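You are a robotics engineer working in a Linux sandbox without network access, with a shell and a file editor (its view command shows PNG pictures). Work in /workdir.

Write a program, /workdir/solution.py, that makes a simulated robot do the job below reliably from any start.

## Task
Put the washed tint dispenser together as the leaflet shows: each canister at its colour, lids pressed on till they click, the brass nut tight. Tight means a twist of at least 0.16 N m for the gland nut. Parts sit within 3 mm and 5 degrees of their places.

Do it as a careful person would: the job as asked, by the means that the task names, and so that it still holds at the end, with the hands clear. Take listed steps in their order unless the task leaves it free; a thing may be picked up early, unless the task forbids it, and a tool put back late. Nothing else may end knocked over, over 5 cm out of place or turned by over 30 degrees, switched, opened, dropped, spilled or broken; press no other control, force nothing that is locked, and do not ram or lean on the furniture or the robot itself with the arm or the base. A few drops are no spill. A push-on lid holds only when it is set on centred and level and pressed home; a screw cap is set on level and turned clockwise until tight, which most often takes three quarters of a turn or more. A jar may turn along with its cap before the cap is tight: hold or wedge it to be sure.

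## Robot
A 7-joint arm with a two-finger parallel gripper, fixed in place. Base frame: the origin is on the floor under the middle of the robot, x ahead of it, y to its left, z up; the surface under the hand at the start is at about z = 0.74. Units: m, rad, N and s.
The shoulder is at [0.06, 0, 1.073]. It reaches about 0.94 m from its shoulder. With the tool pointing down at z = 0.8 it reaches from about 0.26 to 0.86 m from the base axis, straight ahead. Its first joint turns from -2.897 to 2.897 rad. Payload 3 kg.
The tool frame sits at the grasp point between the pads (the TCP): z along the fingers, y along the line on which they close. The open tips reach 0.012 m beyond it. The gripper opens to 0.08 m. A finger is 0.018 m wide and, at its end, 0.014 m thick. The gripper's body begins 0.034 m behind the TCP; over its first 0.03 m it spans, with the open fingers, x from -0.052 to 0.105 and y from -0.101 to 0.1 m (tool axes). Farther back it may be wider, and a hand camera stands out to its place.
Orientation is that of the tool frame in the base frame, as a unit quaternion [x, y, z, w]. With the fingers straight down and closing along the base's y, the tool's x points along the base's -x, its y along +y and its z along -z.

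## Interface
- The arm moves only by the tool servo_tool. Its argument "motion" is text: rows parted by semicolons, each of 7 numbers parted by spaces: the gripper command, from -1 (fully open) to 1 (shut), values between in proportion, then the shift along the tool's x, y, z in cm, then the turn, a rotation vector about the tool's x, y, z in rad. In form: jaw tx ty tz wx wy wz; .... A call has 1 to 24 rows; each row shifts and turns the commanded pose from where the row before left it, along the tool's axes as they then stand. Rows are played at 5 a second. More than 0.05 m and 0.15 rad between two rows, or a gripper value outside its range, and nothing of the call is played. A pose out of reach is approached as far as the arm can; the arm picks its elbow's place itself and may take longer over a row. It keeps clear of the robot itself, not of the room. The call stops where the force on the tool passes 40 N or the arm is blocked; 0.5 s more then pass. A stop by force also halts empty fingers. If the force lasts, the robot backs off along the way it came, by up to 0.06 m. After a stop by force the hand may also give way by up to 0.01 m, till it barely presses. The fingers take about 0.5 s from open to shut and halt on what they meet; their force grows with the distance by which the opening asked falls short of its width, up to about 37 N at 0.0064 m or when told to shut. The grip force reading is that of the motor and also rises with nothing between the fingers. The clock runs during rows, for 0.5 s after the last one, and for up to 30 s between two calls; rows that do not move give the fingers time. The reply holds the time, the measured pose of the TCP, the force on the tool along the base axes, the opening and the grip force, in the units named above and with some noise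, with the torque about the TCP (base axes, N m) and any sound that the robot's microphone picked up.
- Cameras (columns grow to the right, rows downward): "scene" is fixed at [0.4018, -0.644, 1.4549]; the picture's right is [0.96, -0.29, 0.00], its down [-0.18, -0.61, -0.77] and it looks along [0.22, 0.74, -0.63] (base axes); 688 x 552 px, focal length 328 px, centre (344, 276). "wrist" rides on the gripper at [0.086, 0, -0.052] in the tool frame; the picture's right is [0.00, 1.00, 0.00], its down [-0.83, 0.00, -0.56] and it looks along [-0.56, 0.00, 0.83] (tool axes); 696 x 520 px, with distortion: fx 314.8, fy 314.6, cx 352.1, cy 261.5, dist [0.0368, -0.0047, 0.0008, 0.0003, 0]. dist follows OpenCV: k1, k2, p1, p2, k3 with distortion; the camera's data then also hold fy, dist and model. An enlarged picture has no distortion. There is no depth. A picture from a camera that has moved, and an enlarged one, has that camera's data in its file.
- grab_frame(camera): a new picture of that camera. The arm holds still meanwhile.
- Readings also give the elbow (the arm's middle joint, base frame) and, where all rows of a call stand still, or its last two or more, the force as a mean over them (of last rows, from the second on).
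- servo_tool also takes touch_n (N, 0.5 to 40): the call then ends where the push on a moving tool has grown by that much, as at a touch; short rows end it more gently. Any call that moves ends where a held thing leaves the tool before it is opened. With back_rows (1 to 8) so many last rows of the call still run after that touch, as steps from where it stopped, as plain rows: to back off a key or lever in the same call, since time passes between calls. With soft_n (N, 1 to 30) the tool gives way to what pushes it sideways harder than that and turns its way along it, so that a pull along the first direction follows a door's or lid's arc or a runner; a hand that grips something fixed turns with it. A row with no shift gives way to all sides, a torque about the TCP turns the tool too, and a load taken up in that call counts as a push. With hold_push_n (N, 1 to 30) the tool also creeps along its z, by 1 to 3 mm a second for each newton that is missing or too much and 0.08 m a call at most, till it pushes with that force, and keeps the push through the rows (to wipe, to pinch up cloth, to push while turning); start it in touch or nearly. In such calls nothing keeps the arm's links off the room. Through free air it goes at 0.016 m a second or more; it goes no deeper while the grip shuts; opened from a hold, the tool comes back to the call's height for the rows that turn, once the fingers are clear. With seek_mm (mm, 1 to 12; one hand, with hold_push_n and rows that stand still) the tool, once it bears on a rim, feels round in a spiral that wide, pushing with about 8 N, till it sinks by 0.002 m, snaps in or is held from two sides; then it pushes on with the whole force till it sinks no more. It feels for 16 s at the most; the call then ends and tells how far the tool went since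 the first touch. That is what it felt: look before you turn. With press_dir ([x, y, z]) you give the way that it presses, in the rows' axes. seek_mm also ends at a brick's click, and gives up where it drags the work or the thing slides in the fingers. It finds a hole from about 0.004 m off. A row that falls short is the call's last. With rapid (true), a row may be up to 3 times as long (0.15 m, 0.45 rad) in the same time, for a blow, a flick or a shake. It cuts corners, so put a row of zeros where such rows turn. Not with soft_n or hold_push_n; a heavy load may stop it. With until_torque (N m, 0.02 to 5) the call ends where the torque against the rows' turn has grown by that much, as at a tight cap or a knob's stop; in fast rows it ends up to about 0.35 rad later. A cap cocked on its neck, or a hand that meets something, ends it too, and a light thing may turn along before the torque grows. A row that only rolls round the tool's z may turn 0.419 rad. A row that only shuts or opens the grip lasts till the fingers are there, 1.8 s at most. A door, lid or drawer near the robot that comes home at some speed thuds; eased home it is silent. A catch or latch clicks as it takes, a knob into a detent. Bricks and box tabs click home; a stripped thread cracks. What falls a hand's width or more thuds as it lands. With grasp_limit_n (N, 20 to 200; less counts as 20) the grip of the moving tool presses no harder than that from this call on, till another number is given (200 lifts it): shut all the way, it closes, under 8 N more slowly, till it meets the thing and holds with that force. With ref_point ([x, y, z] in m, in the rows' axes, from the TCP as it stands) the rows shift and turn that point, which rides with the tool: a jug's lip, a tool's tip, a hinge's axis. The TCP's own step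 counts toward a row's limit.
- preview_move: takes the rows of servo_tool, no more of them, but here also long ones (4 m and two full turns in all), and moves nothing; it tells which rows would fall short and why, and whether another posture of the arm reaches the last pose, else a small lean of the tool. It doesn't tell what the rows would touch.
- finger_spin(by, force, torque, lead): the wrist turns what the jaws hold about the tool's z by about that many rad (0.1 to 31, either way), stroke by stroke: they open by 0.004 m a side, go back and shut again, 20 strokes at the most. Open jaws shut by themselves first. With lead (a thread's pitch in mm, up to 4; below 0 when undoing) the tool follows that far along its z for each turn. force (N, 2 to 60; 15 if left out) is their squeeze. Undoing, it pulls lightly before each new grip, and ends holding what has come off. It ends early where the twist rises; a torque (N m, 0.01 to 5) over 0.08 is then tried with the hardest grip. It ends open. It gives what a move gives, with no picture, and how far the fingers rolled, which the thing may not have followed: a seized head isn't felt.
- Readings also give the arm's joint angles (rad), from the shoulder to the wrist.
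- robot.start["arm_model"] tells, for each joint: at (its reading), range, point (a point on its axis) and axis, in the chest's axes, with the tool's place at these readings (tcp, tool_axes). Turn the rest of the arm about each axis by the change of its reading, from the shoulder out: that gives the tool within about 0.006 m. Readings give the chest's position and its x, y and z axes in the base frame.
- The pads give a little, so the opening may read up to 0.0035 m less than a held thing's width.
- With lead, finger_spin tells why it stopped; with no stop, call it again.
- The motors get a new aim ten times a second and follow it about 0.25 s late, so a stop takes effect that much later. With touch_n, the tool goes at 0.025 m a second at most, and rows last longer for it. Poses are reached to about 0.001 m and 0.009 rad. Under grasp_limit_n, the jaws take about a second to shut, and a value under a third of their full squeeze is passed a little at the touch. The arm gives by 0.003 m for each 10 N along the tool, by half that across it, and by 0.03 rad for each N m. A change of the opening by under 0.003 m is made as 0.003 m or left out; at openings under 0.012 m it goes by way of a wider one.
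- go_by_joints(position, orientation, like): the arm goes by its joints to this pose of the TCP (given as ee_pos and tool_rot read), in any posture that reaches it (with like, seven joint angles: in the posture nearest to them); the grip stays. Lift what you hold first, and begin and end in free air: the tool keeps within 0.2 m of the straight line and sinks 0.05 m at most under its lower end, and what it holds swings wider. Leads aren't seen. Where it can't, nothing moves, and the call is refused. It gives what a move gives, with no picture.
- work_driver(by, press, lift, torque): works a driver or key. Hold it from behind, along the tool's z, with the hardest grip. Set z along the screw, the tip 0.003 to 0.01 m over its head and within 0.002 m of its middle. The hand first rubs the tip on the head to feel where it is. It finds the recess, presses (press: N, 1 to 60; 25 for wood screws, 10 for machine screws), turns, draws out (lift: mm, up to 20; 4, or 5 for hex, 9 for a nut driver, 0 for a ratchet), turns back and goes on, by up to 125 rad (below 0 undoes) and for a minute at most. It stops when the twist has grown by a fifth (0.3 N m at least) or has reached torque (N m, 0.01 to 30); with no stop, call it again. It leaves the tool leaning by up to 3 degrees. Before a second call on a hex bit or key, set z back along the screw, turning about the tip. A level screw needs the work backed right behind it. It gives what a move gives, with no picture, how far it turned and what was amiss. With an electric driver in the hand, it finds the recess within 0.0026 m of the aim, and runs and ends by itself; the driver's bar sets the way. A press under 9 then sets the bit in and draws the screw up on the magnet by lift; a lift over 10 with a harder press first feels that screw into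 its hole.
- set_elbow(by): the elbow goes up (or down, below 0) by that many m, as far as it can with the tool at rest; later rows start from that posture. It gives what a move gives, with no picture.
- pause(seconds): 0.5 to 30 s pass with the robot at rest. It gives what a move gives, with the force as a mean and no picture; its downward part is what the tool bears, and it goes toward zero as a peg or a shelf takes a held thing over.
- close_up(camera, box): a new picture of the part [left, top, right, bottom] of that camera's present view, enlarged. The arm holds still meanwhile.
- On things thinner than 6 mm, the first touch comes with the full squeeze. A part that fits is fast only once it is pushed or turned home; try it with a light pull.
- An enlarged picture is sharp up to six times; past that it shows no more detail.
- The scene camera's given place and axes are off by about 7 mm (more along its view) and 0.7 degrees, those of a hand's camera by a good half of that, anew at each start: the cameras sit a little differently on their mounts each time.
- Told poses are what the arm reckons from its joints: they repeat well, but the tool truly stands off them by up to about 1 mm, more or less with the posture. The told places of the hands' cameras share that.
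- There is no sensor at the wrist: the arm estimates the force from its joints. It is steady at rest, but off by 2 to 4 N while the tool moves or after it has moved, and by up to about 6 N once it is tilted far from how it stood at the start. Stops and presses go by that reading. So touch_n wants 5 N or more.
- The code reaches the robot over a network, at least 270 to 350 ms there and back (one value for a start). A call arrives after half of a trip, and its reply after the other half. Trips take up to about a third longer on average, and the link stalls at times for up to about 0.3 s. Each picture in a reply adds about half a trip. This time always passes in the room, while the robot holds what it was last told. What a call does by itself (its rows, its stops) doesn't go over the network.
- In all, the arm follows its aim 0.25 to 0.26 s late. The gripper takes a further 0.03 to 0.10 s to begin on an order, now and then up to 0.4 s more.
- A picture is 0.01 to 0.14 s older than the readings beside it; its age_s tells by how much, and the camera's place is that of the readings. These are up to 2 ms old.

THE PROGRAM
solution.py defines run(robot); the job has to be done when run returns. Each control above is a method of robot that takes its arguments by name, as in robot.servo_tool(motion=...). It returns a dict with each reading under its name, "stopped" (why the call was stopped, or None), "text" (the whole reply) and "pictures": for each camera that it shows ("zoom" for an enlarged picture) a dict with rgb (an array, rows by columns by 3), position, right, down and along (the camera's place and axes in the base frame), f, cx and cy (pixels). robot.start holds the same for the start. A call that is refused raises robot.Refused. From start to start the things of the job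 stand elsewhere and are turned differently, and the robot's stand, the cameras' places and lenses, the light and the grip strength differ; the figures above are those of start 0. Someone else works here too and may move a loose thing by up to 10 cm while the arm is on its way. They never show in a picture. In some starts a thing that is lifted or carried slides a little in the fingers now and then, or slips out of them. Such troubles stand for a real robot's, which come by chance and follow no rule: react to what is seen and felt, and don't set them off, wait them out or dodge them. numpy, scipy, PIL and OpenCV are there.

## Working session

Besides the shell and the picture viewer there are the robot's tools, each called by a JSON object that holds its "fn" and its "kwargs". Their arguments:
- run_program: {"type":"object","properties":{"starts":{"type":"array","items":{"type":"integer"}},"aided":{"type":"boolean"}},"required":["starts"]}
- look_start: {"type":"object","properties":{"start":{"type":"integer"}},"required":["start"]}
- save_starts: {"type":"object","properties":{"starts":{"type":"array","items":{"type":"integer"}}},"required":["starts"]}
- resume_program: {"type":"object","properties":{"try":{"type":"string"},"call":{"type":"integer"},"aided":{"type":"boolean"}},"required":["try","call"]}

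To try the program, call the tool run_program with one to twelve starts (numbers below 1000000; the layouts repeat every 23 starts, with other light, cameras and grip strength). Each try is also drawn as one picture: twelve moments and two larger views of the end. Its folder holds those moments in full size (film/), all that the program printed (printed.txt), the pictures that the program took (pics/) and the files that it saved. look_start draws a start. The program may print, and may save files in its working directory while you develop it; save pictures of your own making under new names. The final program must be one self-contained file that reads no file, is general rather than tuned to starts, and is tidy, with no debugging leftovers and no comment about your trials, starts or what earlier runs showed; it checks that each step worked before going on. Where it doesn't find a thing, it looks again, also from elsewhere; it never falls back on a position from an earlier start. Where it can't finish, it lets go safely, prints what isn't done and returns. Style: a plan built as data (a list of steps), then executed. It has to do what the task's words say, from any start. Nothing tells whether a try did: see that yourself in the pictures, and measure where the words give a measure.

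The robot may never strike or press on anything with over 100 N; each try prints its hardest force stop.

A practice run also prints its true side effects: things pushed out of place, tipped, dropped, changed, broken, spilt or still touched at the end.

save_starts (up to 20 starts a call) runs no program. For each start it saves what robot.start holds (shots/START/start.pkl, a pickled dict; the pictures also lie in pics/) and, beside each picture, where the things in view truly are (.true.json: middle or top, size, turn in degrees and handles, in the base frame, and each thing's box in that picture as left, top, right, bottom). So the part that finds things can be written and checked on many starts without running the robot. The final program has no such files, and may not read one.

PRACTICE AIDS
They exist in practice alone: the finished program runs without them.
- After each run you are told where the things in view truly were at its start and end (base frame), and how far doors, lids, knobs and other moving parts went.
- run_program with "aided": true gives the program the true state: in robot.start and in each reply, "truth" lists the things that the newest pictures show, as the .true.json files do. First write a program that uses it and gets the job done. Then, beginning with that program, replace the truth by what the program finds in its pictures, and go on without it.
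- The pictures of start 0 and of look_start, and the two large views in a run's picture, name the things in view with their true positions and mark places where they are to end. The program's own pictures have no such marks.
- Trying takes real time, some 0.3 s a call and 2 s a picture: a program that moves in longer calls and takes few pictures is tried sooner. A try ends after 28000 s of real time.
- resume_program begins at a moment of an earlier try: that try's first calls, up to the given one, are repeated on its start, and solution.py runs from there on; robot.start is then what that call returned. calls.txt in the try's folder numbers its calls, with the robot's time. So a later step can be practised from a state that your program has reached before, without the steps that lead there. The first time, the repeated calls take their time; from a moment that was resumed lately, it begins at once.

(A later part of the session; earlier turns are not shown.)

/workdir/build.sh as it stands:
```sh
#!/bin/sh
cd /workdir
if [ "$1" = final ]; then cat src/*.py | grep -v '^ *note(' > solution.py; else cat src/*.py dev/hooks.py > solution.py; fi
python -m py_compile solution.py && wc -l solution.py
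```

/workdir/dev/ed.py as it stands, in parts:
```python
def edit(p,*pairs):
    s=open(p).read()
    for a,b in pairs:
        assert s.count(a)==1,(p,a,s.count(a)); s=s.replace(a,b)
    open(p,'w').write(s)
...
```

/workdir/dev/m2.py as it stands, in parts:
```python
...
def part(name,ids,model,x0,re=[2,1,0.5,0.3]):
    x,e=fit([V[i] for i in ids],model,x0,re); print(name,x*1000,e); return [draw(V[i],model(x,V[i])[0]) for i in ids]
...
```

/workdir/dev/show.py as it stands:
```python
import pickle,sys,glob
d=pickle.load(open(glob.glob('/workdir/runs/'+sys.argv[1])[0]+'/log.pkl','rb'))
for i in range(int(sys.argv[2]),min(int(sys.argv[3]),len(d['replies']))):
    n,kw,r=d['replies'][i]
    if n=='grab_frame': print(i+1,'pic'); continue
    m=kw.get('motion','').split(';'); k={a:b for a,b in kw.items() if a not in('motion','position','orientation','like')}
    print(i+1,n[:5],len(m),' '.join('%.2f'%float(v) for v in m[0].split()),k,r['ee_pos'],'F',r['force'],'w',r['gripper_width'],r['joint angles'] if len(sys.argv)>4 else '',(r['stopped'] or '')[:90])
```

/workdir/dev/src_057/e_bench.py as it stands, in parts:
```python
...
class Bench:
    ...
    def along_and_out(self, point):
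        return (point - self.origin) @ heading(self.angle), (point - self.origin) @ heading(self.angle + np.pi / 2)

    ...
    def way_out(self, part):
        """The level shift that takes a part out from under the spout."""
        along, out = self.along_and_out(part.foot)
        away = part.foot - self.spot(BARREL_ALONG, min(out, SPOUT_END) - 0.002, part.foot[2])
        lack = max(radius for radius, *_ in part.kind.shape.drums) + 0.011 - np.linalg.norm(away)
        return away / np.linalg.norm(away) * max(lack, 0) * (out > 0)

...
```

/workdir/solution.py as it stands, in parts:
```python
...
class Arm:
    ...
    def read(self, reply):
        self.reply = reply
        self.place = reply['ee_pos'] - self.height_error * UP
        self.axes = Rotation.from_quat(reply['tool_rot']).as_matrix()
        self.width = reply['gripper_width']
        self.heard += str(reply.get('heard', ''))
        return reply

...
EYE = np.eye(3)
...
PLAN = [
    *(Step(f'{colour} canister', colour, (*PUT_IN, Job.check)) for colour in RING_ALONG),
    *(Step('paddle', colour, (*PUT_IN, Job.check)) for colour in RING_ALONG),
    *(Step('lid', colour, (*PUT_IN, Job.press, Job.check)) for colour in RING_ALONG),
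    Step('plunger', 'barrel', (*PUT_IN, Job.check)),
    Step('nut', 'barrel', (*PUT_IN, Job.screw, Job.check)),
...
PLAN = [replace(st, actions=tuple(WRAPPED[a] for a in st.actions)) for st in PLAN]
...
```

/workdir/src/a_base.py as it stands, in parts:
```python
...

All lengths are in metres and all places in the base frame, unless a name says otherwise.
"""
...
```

```bash
cd /workdir; grep -vE "^[0-9]+ (stray|gapes|stroke)" runs/058_start36/log.txt | cut -c1-170; python dev/show.py 058_start36 3 26 j | cut -c1-200
```

```text
0 ===== nut barrel
3 grip [403.3 52.1 740.5] cost 2.51 h0.017 o0.049 t0.5 turn -1.2 2.6
9 locate 0.906 [0.4 0.2 0.0] 0.0000 0.0000
14 locate 0.945 [0.2 -0.4 0.0] 0.0000 0.0000
17 gripped 0.0354 <-0.5 0.1 -16.9 t0.499>
20 watch 0.0354 <-0.3 0.2 -16.8 t0.499> 0.960 [0.96, 0.44, 0.21, 0.21, 0.39, 0.38]
26 watch 0.0354 <-0.5 -0.1 -16.6 t0.499> 0.994 [0.99, 0.4, 0.29, 0.22, 0.35, 0.37]
26 target 0.669 [1.0 -0.2 -0.1]
29 watch 0.0354 <-0.6 -0.4 -16.3 t0.497> 0.980 [0.98, 0.39, 0.23, 0.19, 0.34, 0.35]
29 target 0.690 [1.3 -0.2 0.1]
39 miss 9 [-0.7 -0.4 -113.3]
44 miss 4 [-0.0 -0.2 -71.8]
46 lower 0.0007 [-0.3 0.0 -66.7] [0.9, -2.3, 2.0]
47 swing 0.0000 0.992 -0.908
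122 sits 0.836 [-0.0 -0.1 -0.2]
4 servo 9 -0.23 -0.25 -0.00 -0.08 -0.02 -0.05 0.07 {} [0.3864, 0.0496, 1.03] F [0.6, -1.1, -0.6] w 0.0489 [0.22, -0.714, -0.04, 2.855, -0.129, 0.909, 0.738] 
5 servo 8 -0.23 -0.86 0.62 0.11 0.01 -0.05 0.07 {} [0.407, 0.0523, 1.0292] F [-0.8, 1.5, 0.2] w 0.0489 [-0.054, -0.677, 0.403, 2.848, -0.321, 0.819, 1.52] 
6 go_by 1  {} [0.4072, 0.0523, 1.0293] F [-1.0, 1.2, -0.2] w 0.0489 [0.328, -0.621, 0.012, 2.822, -0.616, 0.927, 1.74] 
7 servo 4 -0.23 0.99 -0.09 1.74 0.00 0.00 0.00 {} [0.4027, 0.0524, 0.9486] F [-0.8, 1.8, 0.5] w 0.0489 [0.236, -0.436, 0.058, 2.906, -0.768, 0.688, 1.927] 
8 pause 1  {'seconds': 0.5} [0.4028, 0.0524, 0.9489] F [-0.7, 1.8, 0.4] w 0.0489 [0.237, -0.436, 0.058, 2.906, -0.768, 0.688, 1.925] 
9 pic
10 servo 3 -0.23 0.13 0.07 0.38 0.00 0.00 0.00 {} [0.4042, 0.0518, 0.9452] F [-1.6, 1.6, 0.2] w 0.0489 [0.229, -0.419, 0.058, 2.902, -0.782, 0.675, 1.937] 
11 servo 24 -0.23 0.23 0.00 0.43 0.00 0.00 0.00 {'touch_n': 6} [0.4048, 0.0513, 0.8283] F [-1.2, 1.1, 0.5] w 0.0489 [-1.236, -0.641, 1.953, 2.889, 0.78, 0.143, 1.012] 
12 servo 12 -0.23 0.23 0.00 0.43 0.00 0.00 0.00 {'touch_n': 6} [0.4051, 0.0512, 0.7793] F [-0.6, 1.6, -0.2] w 0.0489 [-1.611, -0.644, 2.328, 2.827, 0.813, -0.044, 1.018] 
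13 pause 1  {'seconds': 0.5} [0.4051, 0.0513, 0.7793] F [-0.6, 1.5, -0.2] w 0.0489 [-1.611, -0.644, 2.328, 2.827, 0.813, -0.044, 1.018] 
14 pic
15 servo 3 -0.23 0.28 -0.07 0.30 0.00 0.00 0.00 {} [0.4038, 0.0514, 0.7752] F [-0.5, 1.9, -0.7] w 0.0489 [-1.634, -0.648, 2.358, 2.824, 0.815, -0.058, 1.021] 
16 servo 9 -0.23 0.13 0.00 0.23 0.00 0.00 0.00 {'touch_n': 6} [0.4041, 0.0513, 0.7565] F [-1.3, 1.6, -0.5] w 0.0489 [-1.763, -0.675, 2.48, 2.796, 0.808, -0.12, 1.033] 
17 servo 2 1.00 0.00 0.00 0.00 0.00 0.00 0.00 {} [0.4041, 0.0513, 0.7565] F [-1.3, 1.7, -0.5] w 0.0354 [-1.763, -0.675, 2.48, 2.796, 0.808, -0.12, 1.033] 
18 servo 8 1.00 -1.16 0.00 -2.12 0.00 0.00 0.00 {} [0.4036, 0.0514, 0.9506] F [-0.9, 1.0, -1.1] w 0.0354 [-0.67, -0.913, 1.264, 2.918, 0.635, 0.632, 0.951] 
19 pause 1  {'seconds': 0.5} [0.4037, 0.0514, 0.9504] F [-0.9, 1.1, -1.0] w 0.0354 [-0.67, -0.913, 1.265, 2.918, 0.637, 0.63, 0.951] 
20 pic
21 servo 13 1.00 -0.57 1.34 0.32 -0.02 0.00 -0.03 {} [0.5072, 0.0344, 0.9493] F [-1.3, -0.3, -1.0] w 0.0354 [0.14, -0.155, 0.082, 2.779, 0.871, 0.033, -0.894] 
22 servo 10 1.00 0.31 -0.22 -0.17 -0.06 0.00 -0.10 {} [0.4254, 0.0059, 0.9493] F [-0.2, -2.4, 0.7] w 0.0354 [0.087, -0.333, -0.243, 2.793, 0.625, 0.773, -2.035] 
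23 servo 10 1.00 0.17 -0.14 -0.09 -0.06 0.00 -0.10 {} [0.437, -0.0145, 0.9488] F [1.5, -1.4, 0.2] w 0.0354 [0.155, -0.061, -0.286, 2.443, 0.201, 1.222, -2.817] 
24 servo 1 1.00 0.01 -0.02 0.08 0.00 0.00 0.00 {} [0.437, -0.0144, 0.9486] F [1.4, -1.4, 0.1] w 0.0354 [0.155, -0.059, -0.286, 2.443, 0.201, 1.22, -2.817] 
25 pause 1  {'seconds': 0.5} [0.437, -0.0144, 0.9487] F [1.5, -1.4, 0.1] w 0.0354 [0.155, -0.059, -0.286, 2.443, 0.201, 1.22, -2.817] 
26 pic
```

```bash
cd /workdir; ./build.sh final; python - <<'EOF'
import ast,re,collections
src=open('solution.py').read(); tree=ast.parse(src)
names=collections.Counter(re.findall(r'[A-Za-z_][A-Za-z_0-9]*',src))
for n in ast.walk(tree):
    if isinstance(n,(ast.FunctionDef,ast.ClassDef)) and names[n.name]<2: print('unused def',n.name)
    if isinstance(n,(ast.Import,ast.ImportFrom)):
        for a in n.names:
            if names[a.asname or a.name]<2: print('unused import',a.name)
    if isinstance(n,ast.FunctionDef):
        st={m.id for m in ast.walk(n) if isinstance(m,ast.Name) and isinstance(m.ctx,ast.Store)}|{a.arg for a in n.args.args}
        ld={m.id for m in ast.walk(n) if isinstance(m,ast.Name) and isinstance(m.ctx,ast.Load)}
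        u=st-ld-{'_','self','step'}
        if u: print(n.name,u)
for n in tree.body:
    if isinstance(n,ast.Assign):
        for m in ast.walk(n.targets[0]):
            if isinstance(m,ast.Name) and names[m.id]<2: print('unused const',m.id)
print([i+1 for i,l in enumerate(src.split('\n')) if len(l)>140], 'note' in names, 'open' in names and re.findall(r'.*\bopen\(.*',src))
EOF
grep -n "print(" solution.py; awk 'length>140' solution.py; grep -nE "^\s*(#|\"\"\")|  # " solution.py | grep -iE "start|run|trial|tried|earlier|seen in|sim" 
```

```text
1476 solution.py
unused def run
way_out {'along'}
unused def __str__
[943] False False
1432:                print(f'{step}: {trouble}')
1472:        print(f'Stopped: {trouble}. Not done: {", ".join(map(str, left))}.')
1476:            print(f'The hand is not clear: {further}.')
        around = [(Shape(((radius, 0, top - DECK),)), middle, EYE) for middle, radius, top in self.fixed if apart(middle, part.foot) < 0.008]
```

```bash
cd /workdir; python - <<'EOF'
import sys; sys.path.insert(0,'dev')
from ed import edit
edit('src/e_bench.py',
("""        along, out = self.along_and_out(part.foot)
        away =""","""        _, out = self.along_and_out(part.foot)
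        away ="""),
("""middle, EYE) for middle, radius, top in self.fixed if apart""","""middle, EYE)
                  for middle, radius, top in self.fixed if apart"""))
edit('src/a_base.py',
("""All lengths are in metres""","""The hand's camera surveys the table, and models of the round parts are fitted to the edges in its pictures.
PLAN, at the end, lists the steps; each is a row of actions that raise Trouble where they do not come out right,
upon which the hand gets clear, looks again and takes the step up anew.
All lengths are in metres"""))
EOF
./build.sh final; rm -rf dev/src_059; cp -r src dev/src_059; cp solution.py dev/final_059.py; rm -rf runs/054*/pics runs/057_start{9,12,14,17,22,42}/pics; tail -62 solution.py
```

```text
1480 solution.py
        bench.notice(bench.look_at(at_height(arm.place, TABLE), 0, -0.3, TRAVEL))
        bench.parts = [part for part in bench.parts if (part.kind.name, part.seat) != (kind.name, step.seat)]
        if self.target is not None:
            self.part = Part(kind, self.target + kind.rest * UP, step.seat)
            if any(foot is not None for foot in bench.sightings(self.part)):
                bench.parts.append(self.part)
                return step.actions.index(Job.release) + 1
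        return 0

    def do(self, step):
        self.target, self.shunned, self.arm.heard = None, [], ''
        for attempt in range(ATTEMPTS):
            try:
                for action in step.actions[self.recover(step, attempt) if attempt else 0:]:
                    action(self, step)
                return
            except Trouble as trouble:
                print(f'{step}: {trouble}')
        raise Trouble('it failed again and again')

    def let_go(self, step):
        """Sets down what the hand still holds, and gets clear."""
        if self.hold and self.arm.width > 0.003:
            self.put_aside(step)
        self.arm.grip(self.arm.width + 0.008)
        self.withdraw()


@dataclass(frozen=True)
class Step:
    part: str
    seat: str
    actions: tuple

    def __str__(self):
        return f'{self.part} ({self.seat} seat)'


MOVE_ASIDE = (Job.take, Job.lift, Job.set_down)
PUT_IN = (Job.find, Job.take, Job.lift, Job.line_up, Job.lower, Job.release)
PLAN = [
    *(Step(f'{colour} canister', colour, (*PUT_IN, Job.check)) for colour in RING_ALONG),
    *(Step('paddle', colour, (*PUT_IN, Job.check)) for colour in RING_ALONG),
    *(Step('lid', colour, (*PUT_IN, Job.press, Job.check)) for colour in RING_ALONG),
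    Step('plunger', 'barrel', (*PUT_IN, Job.check)),
    Step('nut', 'barrel', (*PUT_IN, Job.screw, Job.check)),
]


def run(robot):
    job, left = Job(robot), list(PLAN)
    try:
        job.bench.survey()
        while left:
            job.do(left[0])
            left.pop(0)
    except (Trouble, robot.Refused) as trouble:
        print(f'Stopped: {trouble}. Not done: {", ".join(map(str, left))}.')
        try:
            job.let_go(left[0])
        except (Trouble, robot.Refused) as further:
            print(f'The hand is not clear: {further}.')
```

{"fn": "run_program", "kwargs": {"starts": [55,56,57,58,59,60,61,62,63,64]}}

```text
start 55: the program ran to its end; ended at 1237 s after 707 calls; force stops 0; side effects: none; picture: runs/059_start55/film.png
truly, at the start (base frame, m): red tint canister middle [0.554, 0.708, 0.777], turned -116.0 degrees; stirring paddle middle [0.825, 0.222, 0.794], turned -78.0 degrees; yellow tint canister middle [0.475, 0.655, 0.777], turned 141.0 degrees; stirring paddle middle [0.601, 0.245, 0.794], turned 147.0 degrees; blue tint canister middle [0.493, 0.552, 0.777], turned -50.0 degrees; stirring paddle middle [0.604, 0.433, 0.794], turned -133.0 degrees; pump plunger middle [0.777, 0.321, 0.801], turned -67.0 degrees; canister lid middle [0.337, 0.437, 0.746], turned -21.0 degrees; canister lid middle [0.443, 0.413, 0.746], turned 108.0 degrees; canister lid middle [0.556, 0.351, 0.746], turned 8.0 degrees; gland nut middle [0.663, 0.298, 0.747], turned -178.0 degrees
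truly, at the end (base frame, m): red tint canister middle [0.603, 0.55, 0.822], turned 129.0 degrees; stirring paddle middle [0.71, 0.443, 0.844], turned -60.0 degrees; yellow tint canister middle [0.657, 0.496, 0.822], turned 145.0 degrees; stirring paddle middle [0.656, 0.495, 0.844], turned 163.0 degrees; blue tint canister middle [0.71, 0.443, 0.822], turned -14.0 degrees; stirring paddle middle [0.604, 0.551, 0.844], turned -115.0 degrees; pump plunger middle [0.762, 0.391, 0.841], turned -50.0 degrees; canister lid middle [0.71, 0.443, 0.858], turned -5.0 degrees; canister lid middle [0.657, 0.496, 0.858], turned 123.0 degrees; canister lid middle [0.604, 0.55, 0.859], turned 33.0 degrees; gland nut middle [0.762, 0.391, 0.852], turned -141.0 degrees; leaflet middle [0.863, 0.512, 0.873], turned -49.0 degrees; plunger holder middle [0.777, 0.321, 0.755], turned -67.0 degrees
lid (blue seat): it slipped out of the fingers

start 56: the program ran to its end; ended at 1229 s after 695 calls; force stops 0; side effects: none; picture: runs/059_start56/film.png
truly, at the start (base frame, m): red tint canister middle [0.305, 0.527, 0.777], turned -48.0 degrees; stirring paddle middle [0.434, 0.246, 0.794], turned 22.0 degrees; yellow tint canister middle [0.442, 0.657, 0.777], turned -134.0 degrees; stirring paddle middle [0.698, 0.273, 0.794], turned 145.0 degrees; blue tint canister middle [0.384, 0.591, 0.777], turned -124.0 degrees; stirring paddle middle [0.583, 0.261, 0.794], turned 154.0 degrees; pump plunger middle [0.753, 0.397, 0.801], turned -39.0 degrees; canister lid middle [0.316, 0.661, 0.746], turned -45.0 degrees; canister lid middle [0.253, 0.458, 0.746], turned -162.0 degrees; canister lid middle [0.424, 0.496, 0.746], turned -135.0 degrees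; gland nut middle [0.501, 0.332, 0.747], turned 76.0 degrees
truly, at the end (base frame, m): red tint canister middle [0.497, 0.584, 0.822], turned -60.0 degrees; stirring paddle middle [0.55, 0.531, 0.844], turned 38.0 degrees; yellow tint canister middle [0.55, 0.532, 0.822], turned -131.0 degrees; stirring paddle middle [0.603, 0.477, 0.844], turned 164.0 degrees; blue tint canister middle [0.603, 0.479, 0.822], turned -159.0 degrees; stirring paddle middle [0.497, 0.584, 0.844], turned -176.0 degrees; pump plunger middle [0.655, 0.426, 0.841], turned -36.0 degrees; canister lid middle [0.55, 0.532, 0.858], turned -52.0 degrees; canister lid middle [0.603, 0.479, 0.858], turned -103.0 degrees; canister lid middle [0.497, 0.584, 0.858], turned -113.0 degrees; gland nut middle [0.655, 0.426, 0.852], turned 103.0 degrees; plunger holder middle [0.753, 0.397, 0.755], turned -39.0 degrees; leaflet middle [0.651, 0.694, 0.873], turned -39.0 degrees
truly, parts that move: light switch rocker turns from -7 (shut) to 7 (open) degrees: 7 at the start, 7 to 7 on the way, 7 at the end
lid (blue seat): it is no longer where it was
lid (blue seat): it slipped out of the fingers

start 57: the program ran to its end; ended at 1844 s after 980 calls; force stops 0; side effects: none; picture: runs/059_start57/film.png
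truly, at the start (base frame, m): red tint canister middle [0.382, 0.614, 0.777], turned -125.0 degrees; stirring paddle middle [0.609, 0.161, 0.794], turned -92.0 degrees; yellow tint canister middle [0.51, 0.723, 0.777], turned 105.0 degrees; stirring paddle middle [0.595, 0.308, 0.794], turned 59.0 degrees; blue tint canister middle [0.445, 0.454, 0.777], turned -137.0 degrees; stirring paddle middle [0.664, 0.053, 0.794], turned 91.0 degrees; pump plunger middle [0.823, 0.251, 0.801], turned -74.0 degrees; canister lid middle [0.408, 0.523, 0.746], turned 145.0 degrees; canister lid middle [0.313, 0.564, 0.746], turned -132.0 degrees; canister lid middle [0.419, 0.347, 0.746], turned 179.0 degrees; gland nut middle [0.475, 0.233, 0.747], turned 108.0 degrees; short post middle [0.237, 0.598, 0.783], turned -45.0 degrees; short post middle [0.279, 0.64, 0.783], turned -45.0 degrees; long post middle [0.322, 0.682, 0.811], turned -45.0 degrees
truly, at the end (base frame, m): red tint canister middle [0.568, 0.513, 0.822], turned -142.0 degrees; yellow tint canister middle [0.621, 0.461, 0.822], turned -96.0 degrees; stirring paddle middle [0.567, 0.513, 0.844], turned 74.0 degrees; canister lid middle [0.408, 0.523, 0.746], turned 145.0 degrees; canister lid middle [0.313, 0.564, 0.746], turned -132.0 degrees; canister lid middle [0.419, 0.347, 0.746], turned 179.0 degrees; long post middle [0.364, 0.725, 0.811], turned -45.0 degrees; long post middle [0.322, 0.682, 0.811], turned -45.0 degrees; header sign middle [0.41, 0.856, 0.78], turned -45.0 degrees; post cap middle [0.309, 0.794, 0.749], turned 135.0 degrees; post cap middle [0.343, 0.828, 0.749], turned 135.0 degrees; short post middle [0.279, 0.64, 0.783], turned -45.0 degrees; post holder middle [0.301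, 0.661, 0.75], turned -45.0 degrees; sign holder middle [0.41, 0.856, 0.748], turned -45.0 degrees; short post middle [0.237, 0.598, 0.783], turned -45.0 degrees; short shelf middle [0.221, 0.706, 0.745], turned 45.0 degrees
truly, parts that move: light switch rocker turns from -7 (shut) to 7 (open) degrees: 7 at the start, 7 to 7 on the way, 7 at the end
yellow canister (yellow seat): it is no longer where it was
paddle (yellow seat): it slipped out of the fingers
paddle (blue seat): it slipped out of the fingers
paddle (blue seat): it was not found
paddle (blue seat): it was not found
paddle (blue seat): it was not found
paddle (blue seat): it was not found
paddle (blue seat): it was not found
paddle (blue seat): it was not found
paddle (blue seat): it was not found
paddle (blue seat): it was not found
paddle (blue seat): it was not found
Stopped: it failed again and again. Not done: paddle (blue seat), lid (red seat), lid (yellow seat), lid (blue seat), plunger (barrel seat), nut (barrel seat).

start 58: the program ran to its end; ended at 1222 s after 681 calls; force stops 0; side effects: none; picture: runs/059_start58/film.png
truly, at the start (base frame, m): red tint canister middle [0.411, 0.564, 0.777], turned -121.0 degrees; stirring paddle middle [0.698, 0.113, 0.794], turned -150.0 degrees; yellow tint canister middle [0.5, 0.673, 0.777], turned -137.0 degrees; stirring paddle middle [0.463, 0.212, 0.794], turned 112.0 degrees; blue tint canister middle [0.476, 0.417, 0.777], turned -150.0 degrees; stirring paddle middle [0.599, 0.174, 0.794], turned 21.0 degrees; pump plunger middle [0.741, 0.192, 0.801], turned -13.0 degrees; canister lid middle [0.3, 0.381, 0.746], turned 172.0 degrees; canister lid middle [0.424, 0.314, 0.746], turned -175.0 degrees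; canister lid middle [0.566, 0.362, 0.746], turned -139.0 degrees; gland nut middle [0.587, 0.262, 0.747], turned -175.0 degrees
truly, at the end (base frame, m): red tint canister middle [0.604, 0.479, 0.822], turned -139.0 degrees; stirring paddle middle [0.709, 0.372, 0.844], turned -132.0 degrees; yellow tint canister middle [0.657, 0.426, 0.822], turned -99.0 degrees; stirring paddle middle [0.656, 0.425, 0.844], turned 122.0 degrees; blue tint canister middle [0.71, 0.372, 0.822], turned -136.0 degrees; stirring paddle middle [0.603, 0.478, 0.844], turned 41.0 degrees; pump plunger middle [0.761, 0.321, 0.841], turned 13.0 degrees; canister lid middle [0.71, 0.372, 0.858], turned 174.0 degrees; canister lid middle [0.657, 0.426, 0.858], turned -150.0 degrees; canister lid middle [0.604, 0.479, 0.858], turned -117.0 degrees; gland nut middle [0.762, 0.32, 0.852], turned -137.0 degrees; plunger holder middle [0.741, 0.192, 0.755], turned -13.0 degrees; leaflet middle [0.787, 0.547, 0.873], turned -41.0 degrees
truly, parts that move: light switch rocker turns from -7 (shut) to 7 (open) degrees: 7 at the start, 7 to 7 on the way, 7 at the end
paddle (yellow seat): it slipped out of the fingers

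start 59: the program ran to its end; ended at 1138 s after 648 calls; force stops 0; side effects: none; picture: runs/059_start59/film.png
truly, at the start (base frame, m): red tint canister middle [0.823, -0.027, 0.777], turned -109.0 degrees; stirring paddle middle [0.323, 0.006, 0.794], turned 31.0 degrees; yellow tint canister middle [0.806, -0.188, 0.777], turned -71.0 degrees; stirring paddle middle [0.429, 0.305, 0.794], turned -60.0 degrees; blue tint canister middle [0.762, 0.075, 0.777], turned -161.0 degrees; stirring paddle middle [0.415, 0.047, 0.794], turned 120.0 degrees; pump plunger middle [0.438, 0.16, 0.801], turned -159.0 degrees; canister lid middle [0.72, 0.251, 0.746], turned -14.0 degrees; canister lid middle [0.74, 0.162, 0.746], turned -4.0 degrees; canister lid middle [0.643, 0.13, 0.746], turned 101.0 degrees; gland nut middle [0.476, 0.086, 0.747], turned -180.0 degrees; plunger holder middle [0.438, 0.16, 0.755], turned -159.0 degrees; leaflet middle [0.514, -0.217, 0.873], turned 172.0 degrees
truly, at the end (base frame, m): red tint canister middle [0.663, -0.015, 0.822], turned -109.0 degrees; stirring paddle middle [0.586, -0.016, 0.844], turned 36.0 degrees; yellow tint canister middle [0.587, -0.015, 0.822], turned -55.0 degrees; stirring paddle middle [0.511, -0.015, 0.844], turned -99.0 degrees; blue tint canister middle [0.512, -0.015, 0.822], turned -146.0 degrees; stirring paddle middle [0.662, -0.016, 0.844], turned 174.0 degrees; pump plunger middle [0.438, -0.016, 0.841], turned 174.0 degrees; canister lid middle [0.512, -0.015, 0.858], turned -35.0 degrees; canister lid middle [0.587, -0.015, 0.858], turned -19.0 degrees; canister lid middle [0.663, -0.015, 0.858], turned 87.0 degrees; gland nut middle [0.438, -0.015,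 0.852], turned -61.0 degrees; leaflet middle [0.514, -0.217, 0.873], turned 172.0 degrees; plunger holder middle [0.438, 0.16, 0.755], turned -159.0 degrees
truly, parts that move: light switch rocker turns from -7 (shut) to 7 (open) degrees: 7 at the start, 7 to 7 on the way, 7 at the end
yellow canister (yellow seat): it is no longer where it was

start 60: the program ran to its end; ended at 1228 s after 659 calls; force stops 0; side effects: none; picture: runs/059_start60/film.png
truly, at the start (base frame, m): red tint canister middle [0.734, 0.099, 0.777], turned -81.0 degrees; stirring paddle middle [0.502, 0.006, 0.794], turned 27.0 degrees; yellow tint canister middle [0.721, 0.013, 0.777], turned 17.0 degrees; stirring paddle middle [0.459, -0.419, 0.794], turned -9.0 degrees; blue tint canister middle [0.581, -0.013, 0.777], turned -69.0 degrees; stirring paddle middle [0.62, -0.441, 0.794], turned 176.0 degrees; pump plunger middle [0.615, -0.312, 0.801], turned -66.0 degrees; canister lid middle [0.616, 0.092, 0.746], turned 17.0 degrees; canister lid middle [0.469, -0.168, 0.746], turned -97.0 degrees; canister lid middle [0.551, -0.229, 0.746], turned 3.0 degrees; gland nut middle [0.438, -0.263, 0.747], turned -75.0 degrees; plunger holder middle [0.615, -0.312, 0.755], turned -66.0 degrees
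truly, at the end (base frame, m): red tint canister middle [0.715, -0.087, 0.822], turned -89.0 degrees; stirring paddle middle [0.715, -0.163, 0.844], turned 10.0 degrees; yellow tint canister middle [0.715, -0.163, 0.822], turned 91.0 degrees; stirring paddle middle [0.715, -0.239, 0.844], turned 20.0 degrees; blue tint canister middle [0.716, -0.238, 0.822], turned -51.0 degrees; stirring paddle middle [0.715, -0.088, 0.844], turned -152.0 degrees; pump plunger middle [0.716, -0.311, 0.841], turned -48.0 degrees; canister lid middle [0.715, -0.163, 0.858], turned 31.0 degrees; canister lid middle [0.716, -0.238, 0.859], turned -57.0 degrees; canister lid middle [0.715, -0.087, 0.858], turned 43.0 degrees; gland nut middle [0.715, -0.312, 0.852], turned -32.0 degrees; plunger holder middle [0.615, -0.312, 0.755], turned -66.0 degrees; leaflet middle [0.885, -0.107, 0.873], turned -90.0 degrees
truly, parts that move: light switch rocker turns from -7 (shut) to 7 (open) degrees: 7 at the start, 7 to 7 on the way, 7 at the end
yellow canister (yellow seat): it is no longer where it was

start 61: the program ran to its end; ended at 1168 s after 662 calls; force stops 0; side effects: none; picture: runs/059_start61/film.png
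truly, at the start (base frame, m): red tint canister middle [0.704, 0.112, 0.777], turned 28.0 degrees; stirring paddle middle [0.622, -0.179, 0.794], turned -68.0 degrees; yellow tint canister middle [0.706, 0.032, 0.777], turned 8.0 degrees; stirring paddle middle [0.654, -0.322, 0.794], turned -90.0 degrees; blue tint canister middle [0.602, 0.013, 0.777], turned -81.0 degrees; stirring paddle middle [0.4, -0.232, 0.794], turned 16.0 degrees; pump plunger middle [0.696, -0.43, 0.801], turned -66.0 degrees; canister lid middle [0.543, 0.099, 0.746], turned -129.0 degrees; canister lid middle [0.559, -0.068, 0.746], turned 12.0 degrees; canister lid middle [0.508, -0.157, 0.746], turned 49.0 degrees; gland nut middle [0.538, -0.298, 0.747], turned 34.0 degrees; short post middle [0.54, 0.205, 0.783], turned -90.0 degrees; short post middle [0.6, 0.205, 0.783], turned -90.0 degrees; long post middle [0.66, 0.205, 0.811], turned -90.0 degrees; post holder middle [0.63, 0.205, 0.75], turned -90.0 degrees; long post middle [0.72, 0.205, 0.811], turned -90.0 degrees
truly, at the end (base frame, m): red tint canister middle [0.716, -0.088, 0.822], turned -5.0 degrees; stirring paddle middle [0.715, -0.163, 0.844], turned -63.0 degrees; yellow tint canister middle [0.716, -0.163, 0.822], turned 14.0 degrees; stirring paddle middle [0.715, -0.089, 0.844], turned -125.0 degrees; blue tint canister middle [0.716, -0.238, 0.822], turned -65.0 degrees; stirring paddle middle [0.715, -0.238, 0.844], turned 29.0 degrees; pump plunger middle [0.715, -0.312, 0.841], turned -58.0 degrees; canister lid middle [0.716, -0.238, 0.858], turned -123.0 degrees; canister lid middle [0.716, -0.163, 0.858], turned 35.0 degrees; canister lid middle [0.716, -0.088, 0.858], turned 83.0 degrees;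 gland nut middle [0.715, -0.312, 0.852], turned 83.0 degrees; leaflet middle [0.894, -0.187, 0.873], turned -87.0 degrees; plunger holder middle [0.696, -0.43, 0.755], turned -66.0 degrees

start 62: the program ran to its end; ended at 418 s after 241 calls; force stops 0; side effects: none; picture: runs/059_start62/film.png
truly, at the start (base frame, m): red tint canister middle [0.739, 0.432, 0.777], turned -91.0 degrees; stirring paddle middle [0.881, 0.159, 0.794], turned -124.0 degrees; yellow tint canister middle [0.822, 0.43, 0.777], turned 125.0 degrees; stirring paddle middle [0.771, -0.115, 0.794], turned -55.0 degrees; blue tint canister middle [0.787, 0.336, 0.777], turned 148.0 degrees; stirring paddle middle [0.58, -0.084, 0.794], turned -21.0 degrees; pump plunger middle [0.853, -0.085, 0.801], turned -117.0 degrees; canister lid middle [0.671, 0.314, 0.746], turned 29.0 degrees; canister lid middle [0.514, 0.166, 0.746], turned -101.0 degrees; canister lid middle [0.678, 0.18, 0.746], turned 63.0 degrees; gland nut middle [0.745, 0.036, 0.747], turned 43.0 degrees
truly, at the end (base frame, m): red tint canister middle [0.815, 0.261, 0.822], turned -89.0 degrees; stirring paddle middle [0.881, 0.159, 0.794], turned -124.0 degrees; yellow tint canister middle [0.884, 0.398, 0.777], turned 127.0 degrees; stirring paddle middle [0.771, -0.115, 0.794], turned -55.0 degrees; blue tint canister middle [0.515, 0.389, 0.777], turned 89.0 degrees; stirring paddle middle [0.58, -0.084, 0.794], turned -21.0 degrees; canister lid middle [0.671, 0.314, 0.746], turned 29.0 degrees; canister lid middle [0.514, 0.166, 0.746], turned -101.0 degrees; canister lid middle [0.678, 0.18, 0.746], turned 63.0 degrees; gland nut middle [0.745, 0.036, 0.747], turned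 43.0 degrees; long post middle [0.76, 0.555, 0.811], turned -90.0 degrees; short post middle [0.7, 0.555, 0.783], turned -90.0 degrees; short post middle [0.64, 0.555, 0.783], turned -90.0 degrees; long post middle [0.82, 0.555, 0.811], turned -90.0 degrees; post holder middle [0.73, 0.555, 0.75], turned -90.0 degrees; leaflet middle [1.033, 0.152, 0.873], turned -89.0 degrees
truly, parts that move: light switch rocker turns from -7 (shut) to 7 (open) degrees: 7 at the start, 7 to 7 on the way, 7 at the end
yellow canister (yellow seat): it is no longer where it was
yellow canister (yellow seat): there is no room to take it
yellow canister (yellow seat): there is no room to take it
yellow canister (yellow seat): there is no room to take it
yellow canister (yellow seat): there is no room to take it
yellow canister (yellow seat): there is no room to take it
yellow canister (yellow seat): there is no room to take it
yellow canister (yellow seat): there is no room to take it
yellow canister (yellow seat): there is no room to take it
yellow canister (yellow seat): there is no room to take it
Stopped: it failed again and again. Not done: yellow canister (yellow seat), blue canister (blue seat), paddle (red seat), paddle (yellow seat), paddle (blue seat), lid (red seat), lid (yellow seat), lid (blue seat), plunger (barrel seat), nut (barrel seat).

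start 63: the program ran to its end; ended at 1219 s after 682 calls; force stops 0; side effects: none; picture: runs/059_start63/film.png
truly, at the start (base frame, m): red tint canister middle [0.766, -0.05, 0.777], turned -171.0 degrees; stirring paddle middle [0.498, 0.229, 0.794], turned -145.0 degrees; yellow tint canister middle [0.828, -0.154, 0.777], turned 166.0 degrees; stirring paddle middle [0.428, 0.082, 0.794], turned 42.0 degrees; blue tint canister middle [0.629, 0.089, 0.777], turned -163.0 degrees; stirring paddle middle [0.529, 0.069, 0.794], turned -116.0 degrees; pump plunger middle [0.326, 0.042, 0.801], turned 173.0 degrees; canister lid middle [0.837, 0.061, 0.746], turned -50.0 degrees; canister lid middle [0.783, 0.286, 0.746], turned -60.0 degrees; canister lid middle [0.699, 0.171, 0.746], turned -99.0 degrees; gland nut middle [0.495, 0.14, 0.747], turned 168.0 degrees; light switch rocker middle [0.15, -0.334, 1.193], turned to 7.0 degrees (shut -7.0, open 7.0); leaflet middle [0.453, -0.19, 0.873], turned -179.0 degrees; plunger holder middle [0.326, 0.042, 0.755], turned 173.0 degrees
truly, at the end (base frame, m): red tint canister middle [0.663, -0.015, 0.822], turned -166.0 degrees; stirring paddle middle [0.511, -0.015, 0.844], turned -175.0 degrees; yellow tint canister middle [0.587, -0.015, 0.822], turned 175.0 degrees; stirring paddle middle [0.586, -0.015, 0.844], turned -5.0 degrees; blue tint canister middle [0.512, -0.015, 0.822], turned -83.0 degrees; stirring paddle middle [0.662, -0.016, 0.844], turned -163.0 degrees; pump plunger middle [0.438, -0.015, 0.841], turned -167.0 degrees; canister lid middle [0.587, -0.015, 0.858], turned -41.0 degrees; canister lid middle [0.512, -0.015, 0.858], turned -80.0 degrees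; canister lid middle [0.663, -0.015, 0.858], turned -116.0 degrees; gland nut middle [0.438, -0.015, 0.852], turned 163.0 degrees; leaflet middle [0.453, -0.19, 0.873], turned -179.0 degrees; plunger holder middle [0.326, 0.042, 0.755], turned 173.0 degrees
truly, parts that move: light switch rocker turns from -7 (shut) to 7 (open) degrees: 7 at the start, 7 to 7 on the way, 7 at the end
red canister (red seat): it slipped out of the fingers

start 64: the program ran to its end; ended at 1182 s after 658 calls; force stops 0; side effects: none; picture: runs/059_start64/film.png
truly, at the start (base frame, m): red tint canister middle [0.629, 0.145, 0.777], turned 62.0 degrees; stirring paddle middle [0.479, -0.089, 0.794], turned -5.0 degrees; yellow tint canister middle [0.728, 0.122, 0.777], turned -1.0 degrees; stirring paddle middle [0.432, -0.194, 0.794], turned 151.0 degrees; blue tint canister middle [0.692, 0.048, 0.777], turned -100.0 degrees; stirring paddle middle [0.49, -0.446, 0.794], turned -15.0 degrees; pump plunger middle [0.716, -0.401, 0.801], turned -71.0 degrees; canister lid middle [0.521, 0.158, 0.746], turned 166.0 degrees; canister lid middle [0.542, 0.039, 0.746], turned 133.0 degrees; canister lid middle [0.606, -0.073, 0.746], turned 95.0 degrees; gland nut middle [0.624, -0.337, 0.747], turned 142.0 degrees; short post middle [0.54, 0.255, 0.783], turned -90.0 degrees; short post middle [0.6, 0.255, 0.783], turned -90.0 degrees; long post middle [0.66, 0.255, 0.811], turned -90.0 degrees; short shelf middle [0.605, 0.343, 0.745], turned 0.0 degrees; post holder middle [0.63, 0.255, 0.75], turned -90.0 degrees
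truly, at the end (base frame, m): red tint canister middle [0.715, -0.037, 0.822], turned 44.0 degrees; stirring paddle middle [0.714, -0.038, 0.844], turned 3.0 degrees; yellow tint canister middle [0.715, -0.113, 0.822], turned 2.0 degrees; stirring paddle middle [0.714, -0.113, 0.844], turned 167.0 degrees; blue tint canister middle [0.715, -0.188, 0.822], turned -120.0 degrees; stirring paddle middle [0.715, -0.189, 0.844], turned 16.0 degrees; pump plunger middle [0.715, -0.262, 0.841], turned -85.0 degrees; canister lid middle [0.715, -0.188, 0.858], turned 169.0 degrees; canister lid middle [0.715, -0.113, 0.858], turned 148.0 degrees; canister lid middle [0.715, -0.037, 0.858], turned 122.0 degrees; gland nut middle [0.715, -0.262, 0.852], turned 167.0 degrees; leaflet middle [0.892, -0.157, 0.873], turned -96.0 degrees; plunger holder middle [0.716, -0.4, 0.755], turned -71.0 degrees
truly, parts that move: light switch rocker turns from -7 (shut) to 7 (open) degrees: 7 at the start, 7 to 7 on the way, 7 at the end
plunger (barrel seat): it slipped out of the fingers
```

```bash
cd /workdir; cat > /tmp/mv.py <<'EOF'
import glob,re,numpy as np
seen=set()
for f in sorted(glob.glob('runs/0[2-5]*/log.txt')):
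    L=open(f).read().split('\n'); last=None; flag=False
    for l in L:
        m=re.match(r'\d+ (grip|move [a-z ]+) \[([-\d. ]+)\]',l)
        if '=====' in l: name=l.split('===== ')[1]
        if m:
            p=np.array(m.group(2).split(),float)[:2]
            if flag and last is not None and 15<np.linalg.norm(p-last)<105 and (f.split('_')[1],name) not in seen:
                seen.add((f.split('_')[1],name)); print(f[5:-8],name[:14],'%.0f'%np.linalg.norm(p-last),'r %.0f -> %.0f'%(np.hypot(last[0]-60,last[1]),np.hypot(p[0]-60,p[1])))
            last=p; flag=False
        if 'no longer' in l: flag=True
EOF
python /tmp/mv.py; grep -n "" runs/059_start57/calls.txt | sed -n '1,3p'; ls runs/059_start57/pics | grep png | sed -n '75,125p' | tr '\n' ' '
```

```text
028_start16 blue canister  85 r 802 -> 882
030_start9 yellow caniste 75 r 771 -> 725
032_start12 red canister r 90 r 664 -> 586
032_start19 red canister r 68 r 609 -> 635
032_start21 red canister r 83 r 650 -> 592
032_start7 lid blue 99 r 436 -> 359
034_start10 blue canister  94 r 674 -> 766
035_start22 lid red 60 r 496 -> 555
035_start29 lid red 99 r 557 -> 460
042_start28 red canister r 59 r 642 -> 589
043_start26 lid blue 88 r 491 -> 482
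043_start35 blue canister  74 r 590 -> 553
046_start12 nut barrel 100 r 589 -> 556
047_start42 blue canister  93 r 707 -> 798
056_start49 lid yellow 69 r 461 -> 405
056_start50 blue canister  82 r 711 -> 791
057_start14 nut barrel 51 r 460 -> 473
057_start36 nut barrel 79 r 424 -> 348
1:1 2.9 s servo_tool
2:2 4.2 s pause
3:3 4.4 s grab_frame
327_wrist.png 331_wrist.png 335_wrist.png 341_wrist.png 346_wrist.png 349_wrist.png 359_wrist.png 365_wrist.png 368_wrist.png 372_wrist.png 375_wrist.png 378_wrist.png 382_wrist.png 385_wrist.png 388_wrist.png 391_wrist.png 394_wrist.png 397_wrist.png 402_wrist.png 407_wrist.png 410_wrist.png 413_wrist.png 416_wrist.png 419_wrist.png 426_wrist.png 431_wrist.png 436_wrist.png 449_wrist.png 452_wrist.png 455_wrist.png 458_wrist.png 462_wrist.png 467_wrist.png 470_wrist.png 473_wrist.png 476_wrist.png 479_wrist.png 482_wrist.png 485_wrist.png 490_wrist.png 494_wrist.png 497_wrist.png 501_wrist.png 504_wrist.png 507_wrist.png 517_wrist.png 522_wrist.png 525_wrist.png 528_wrist.png 532_wrist.png 537_wrist.png 
```

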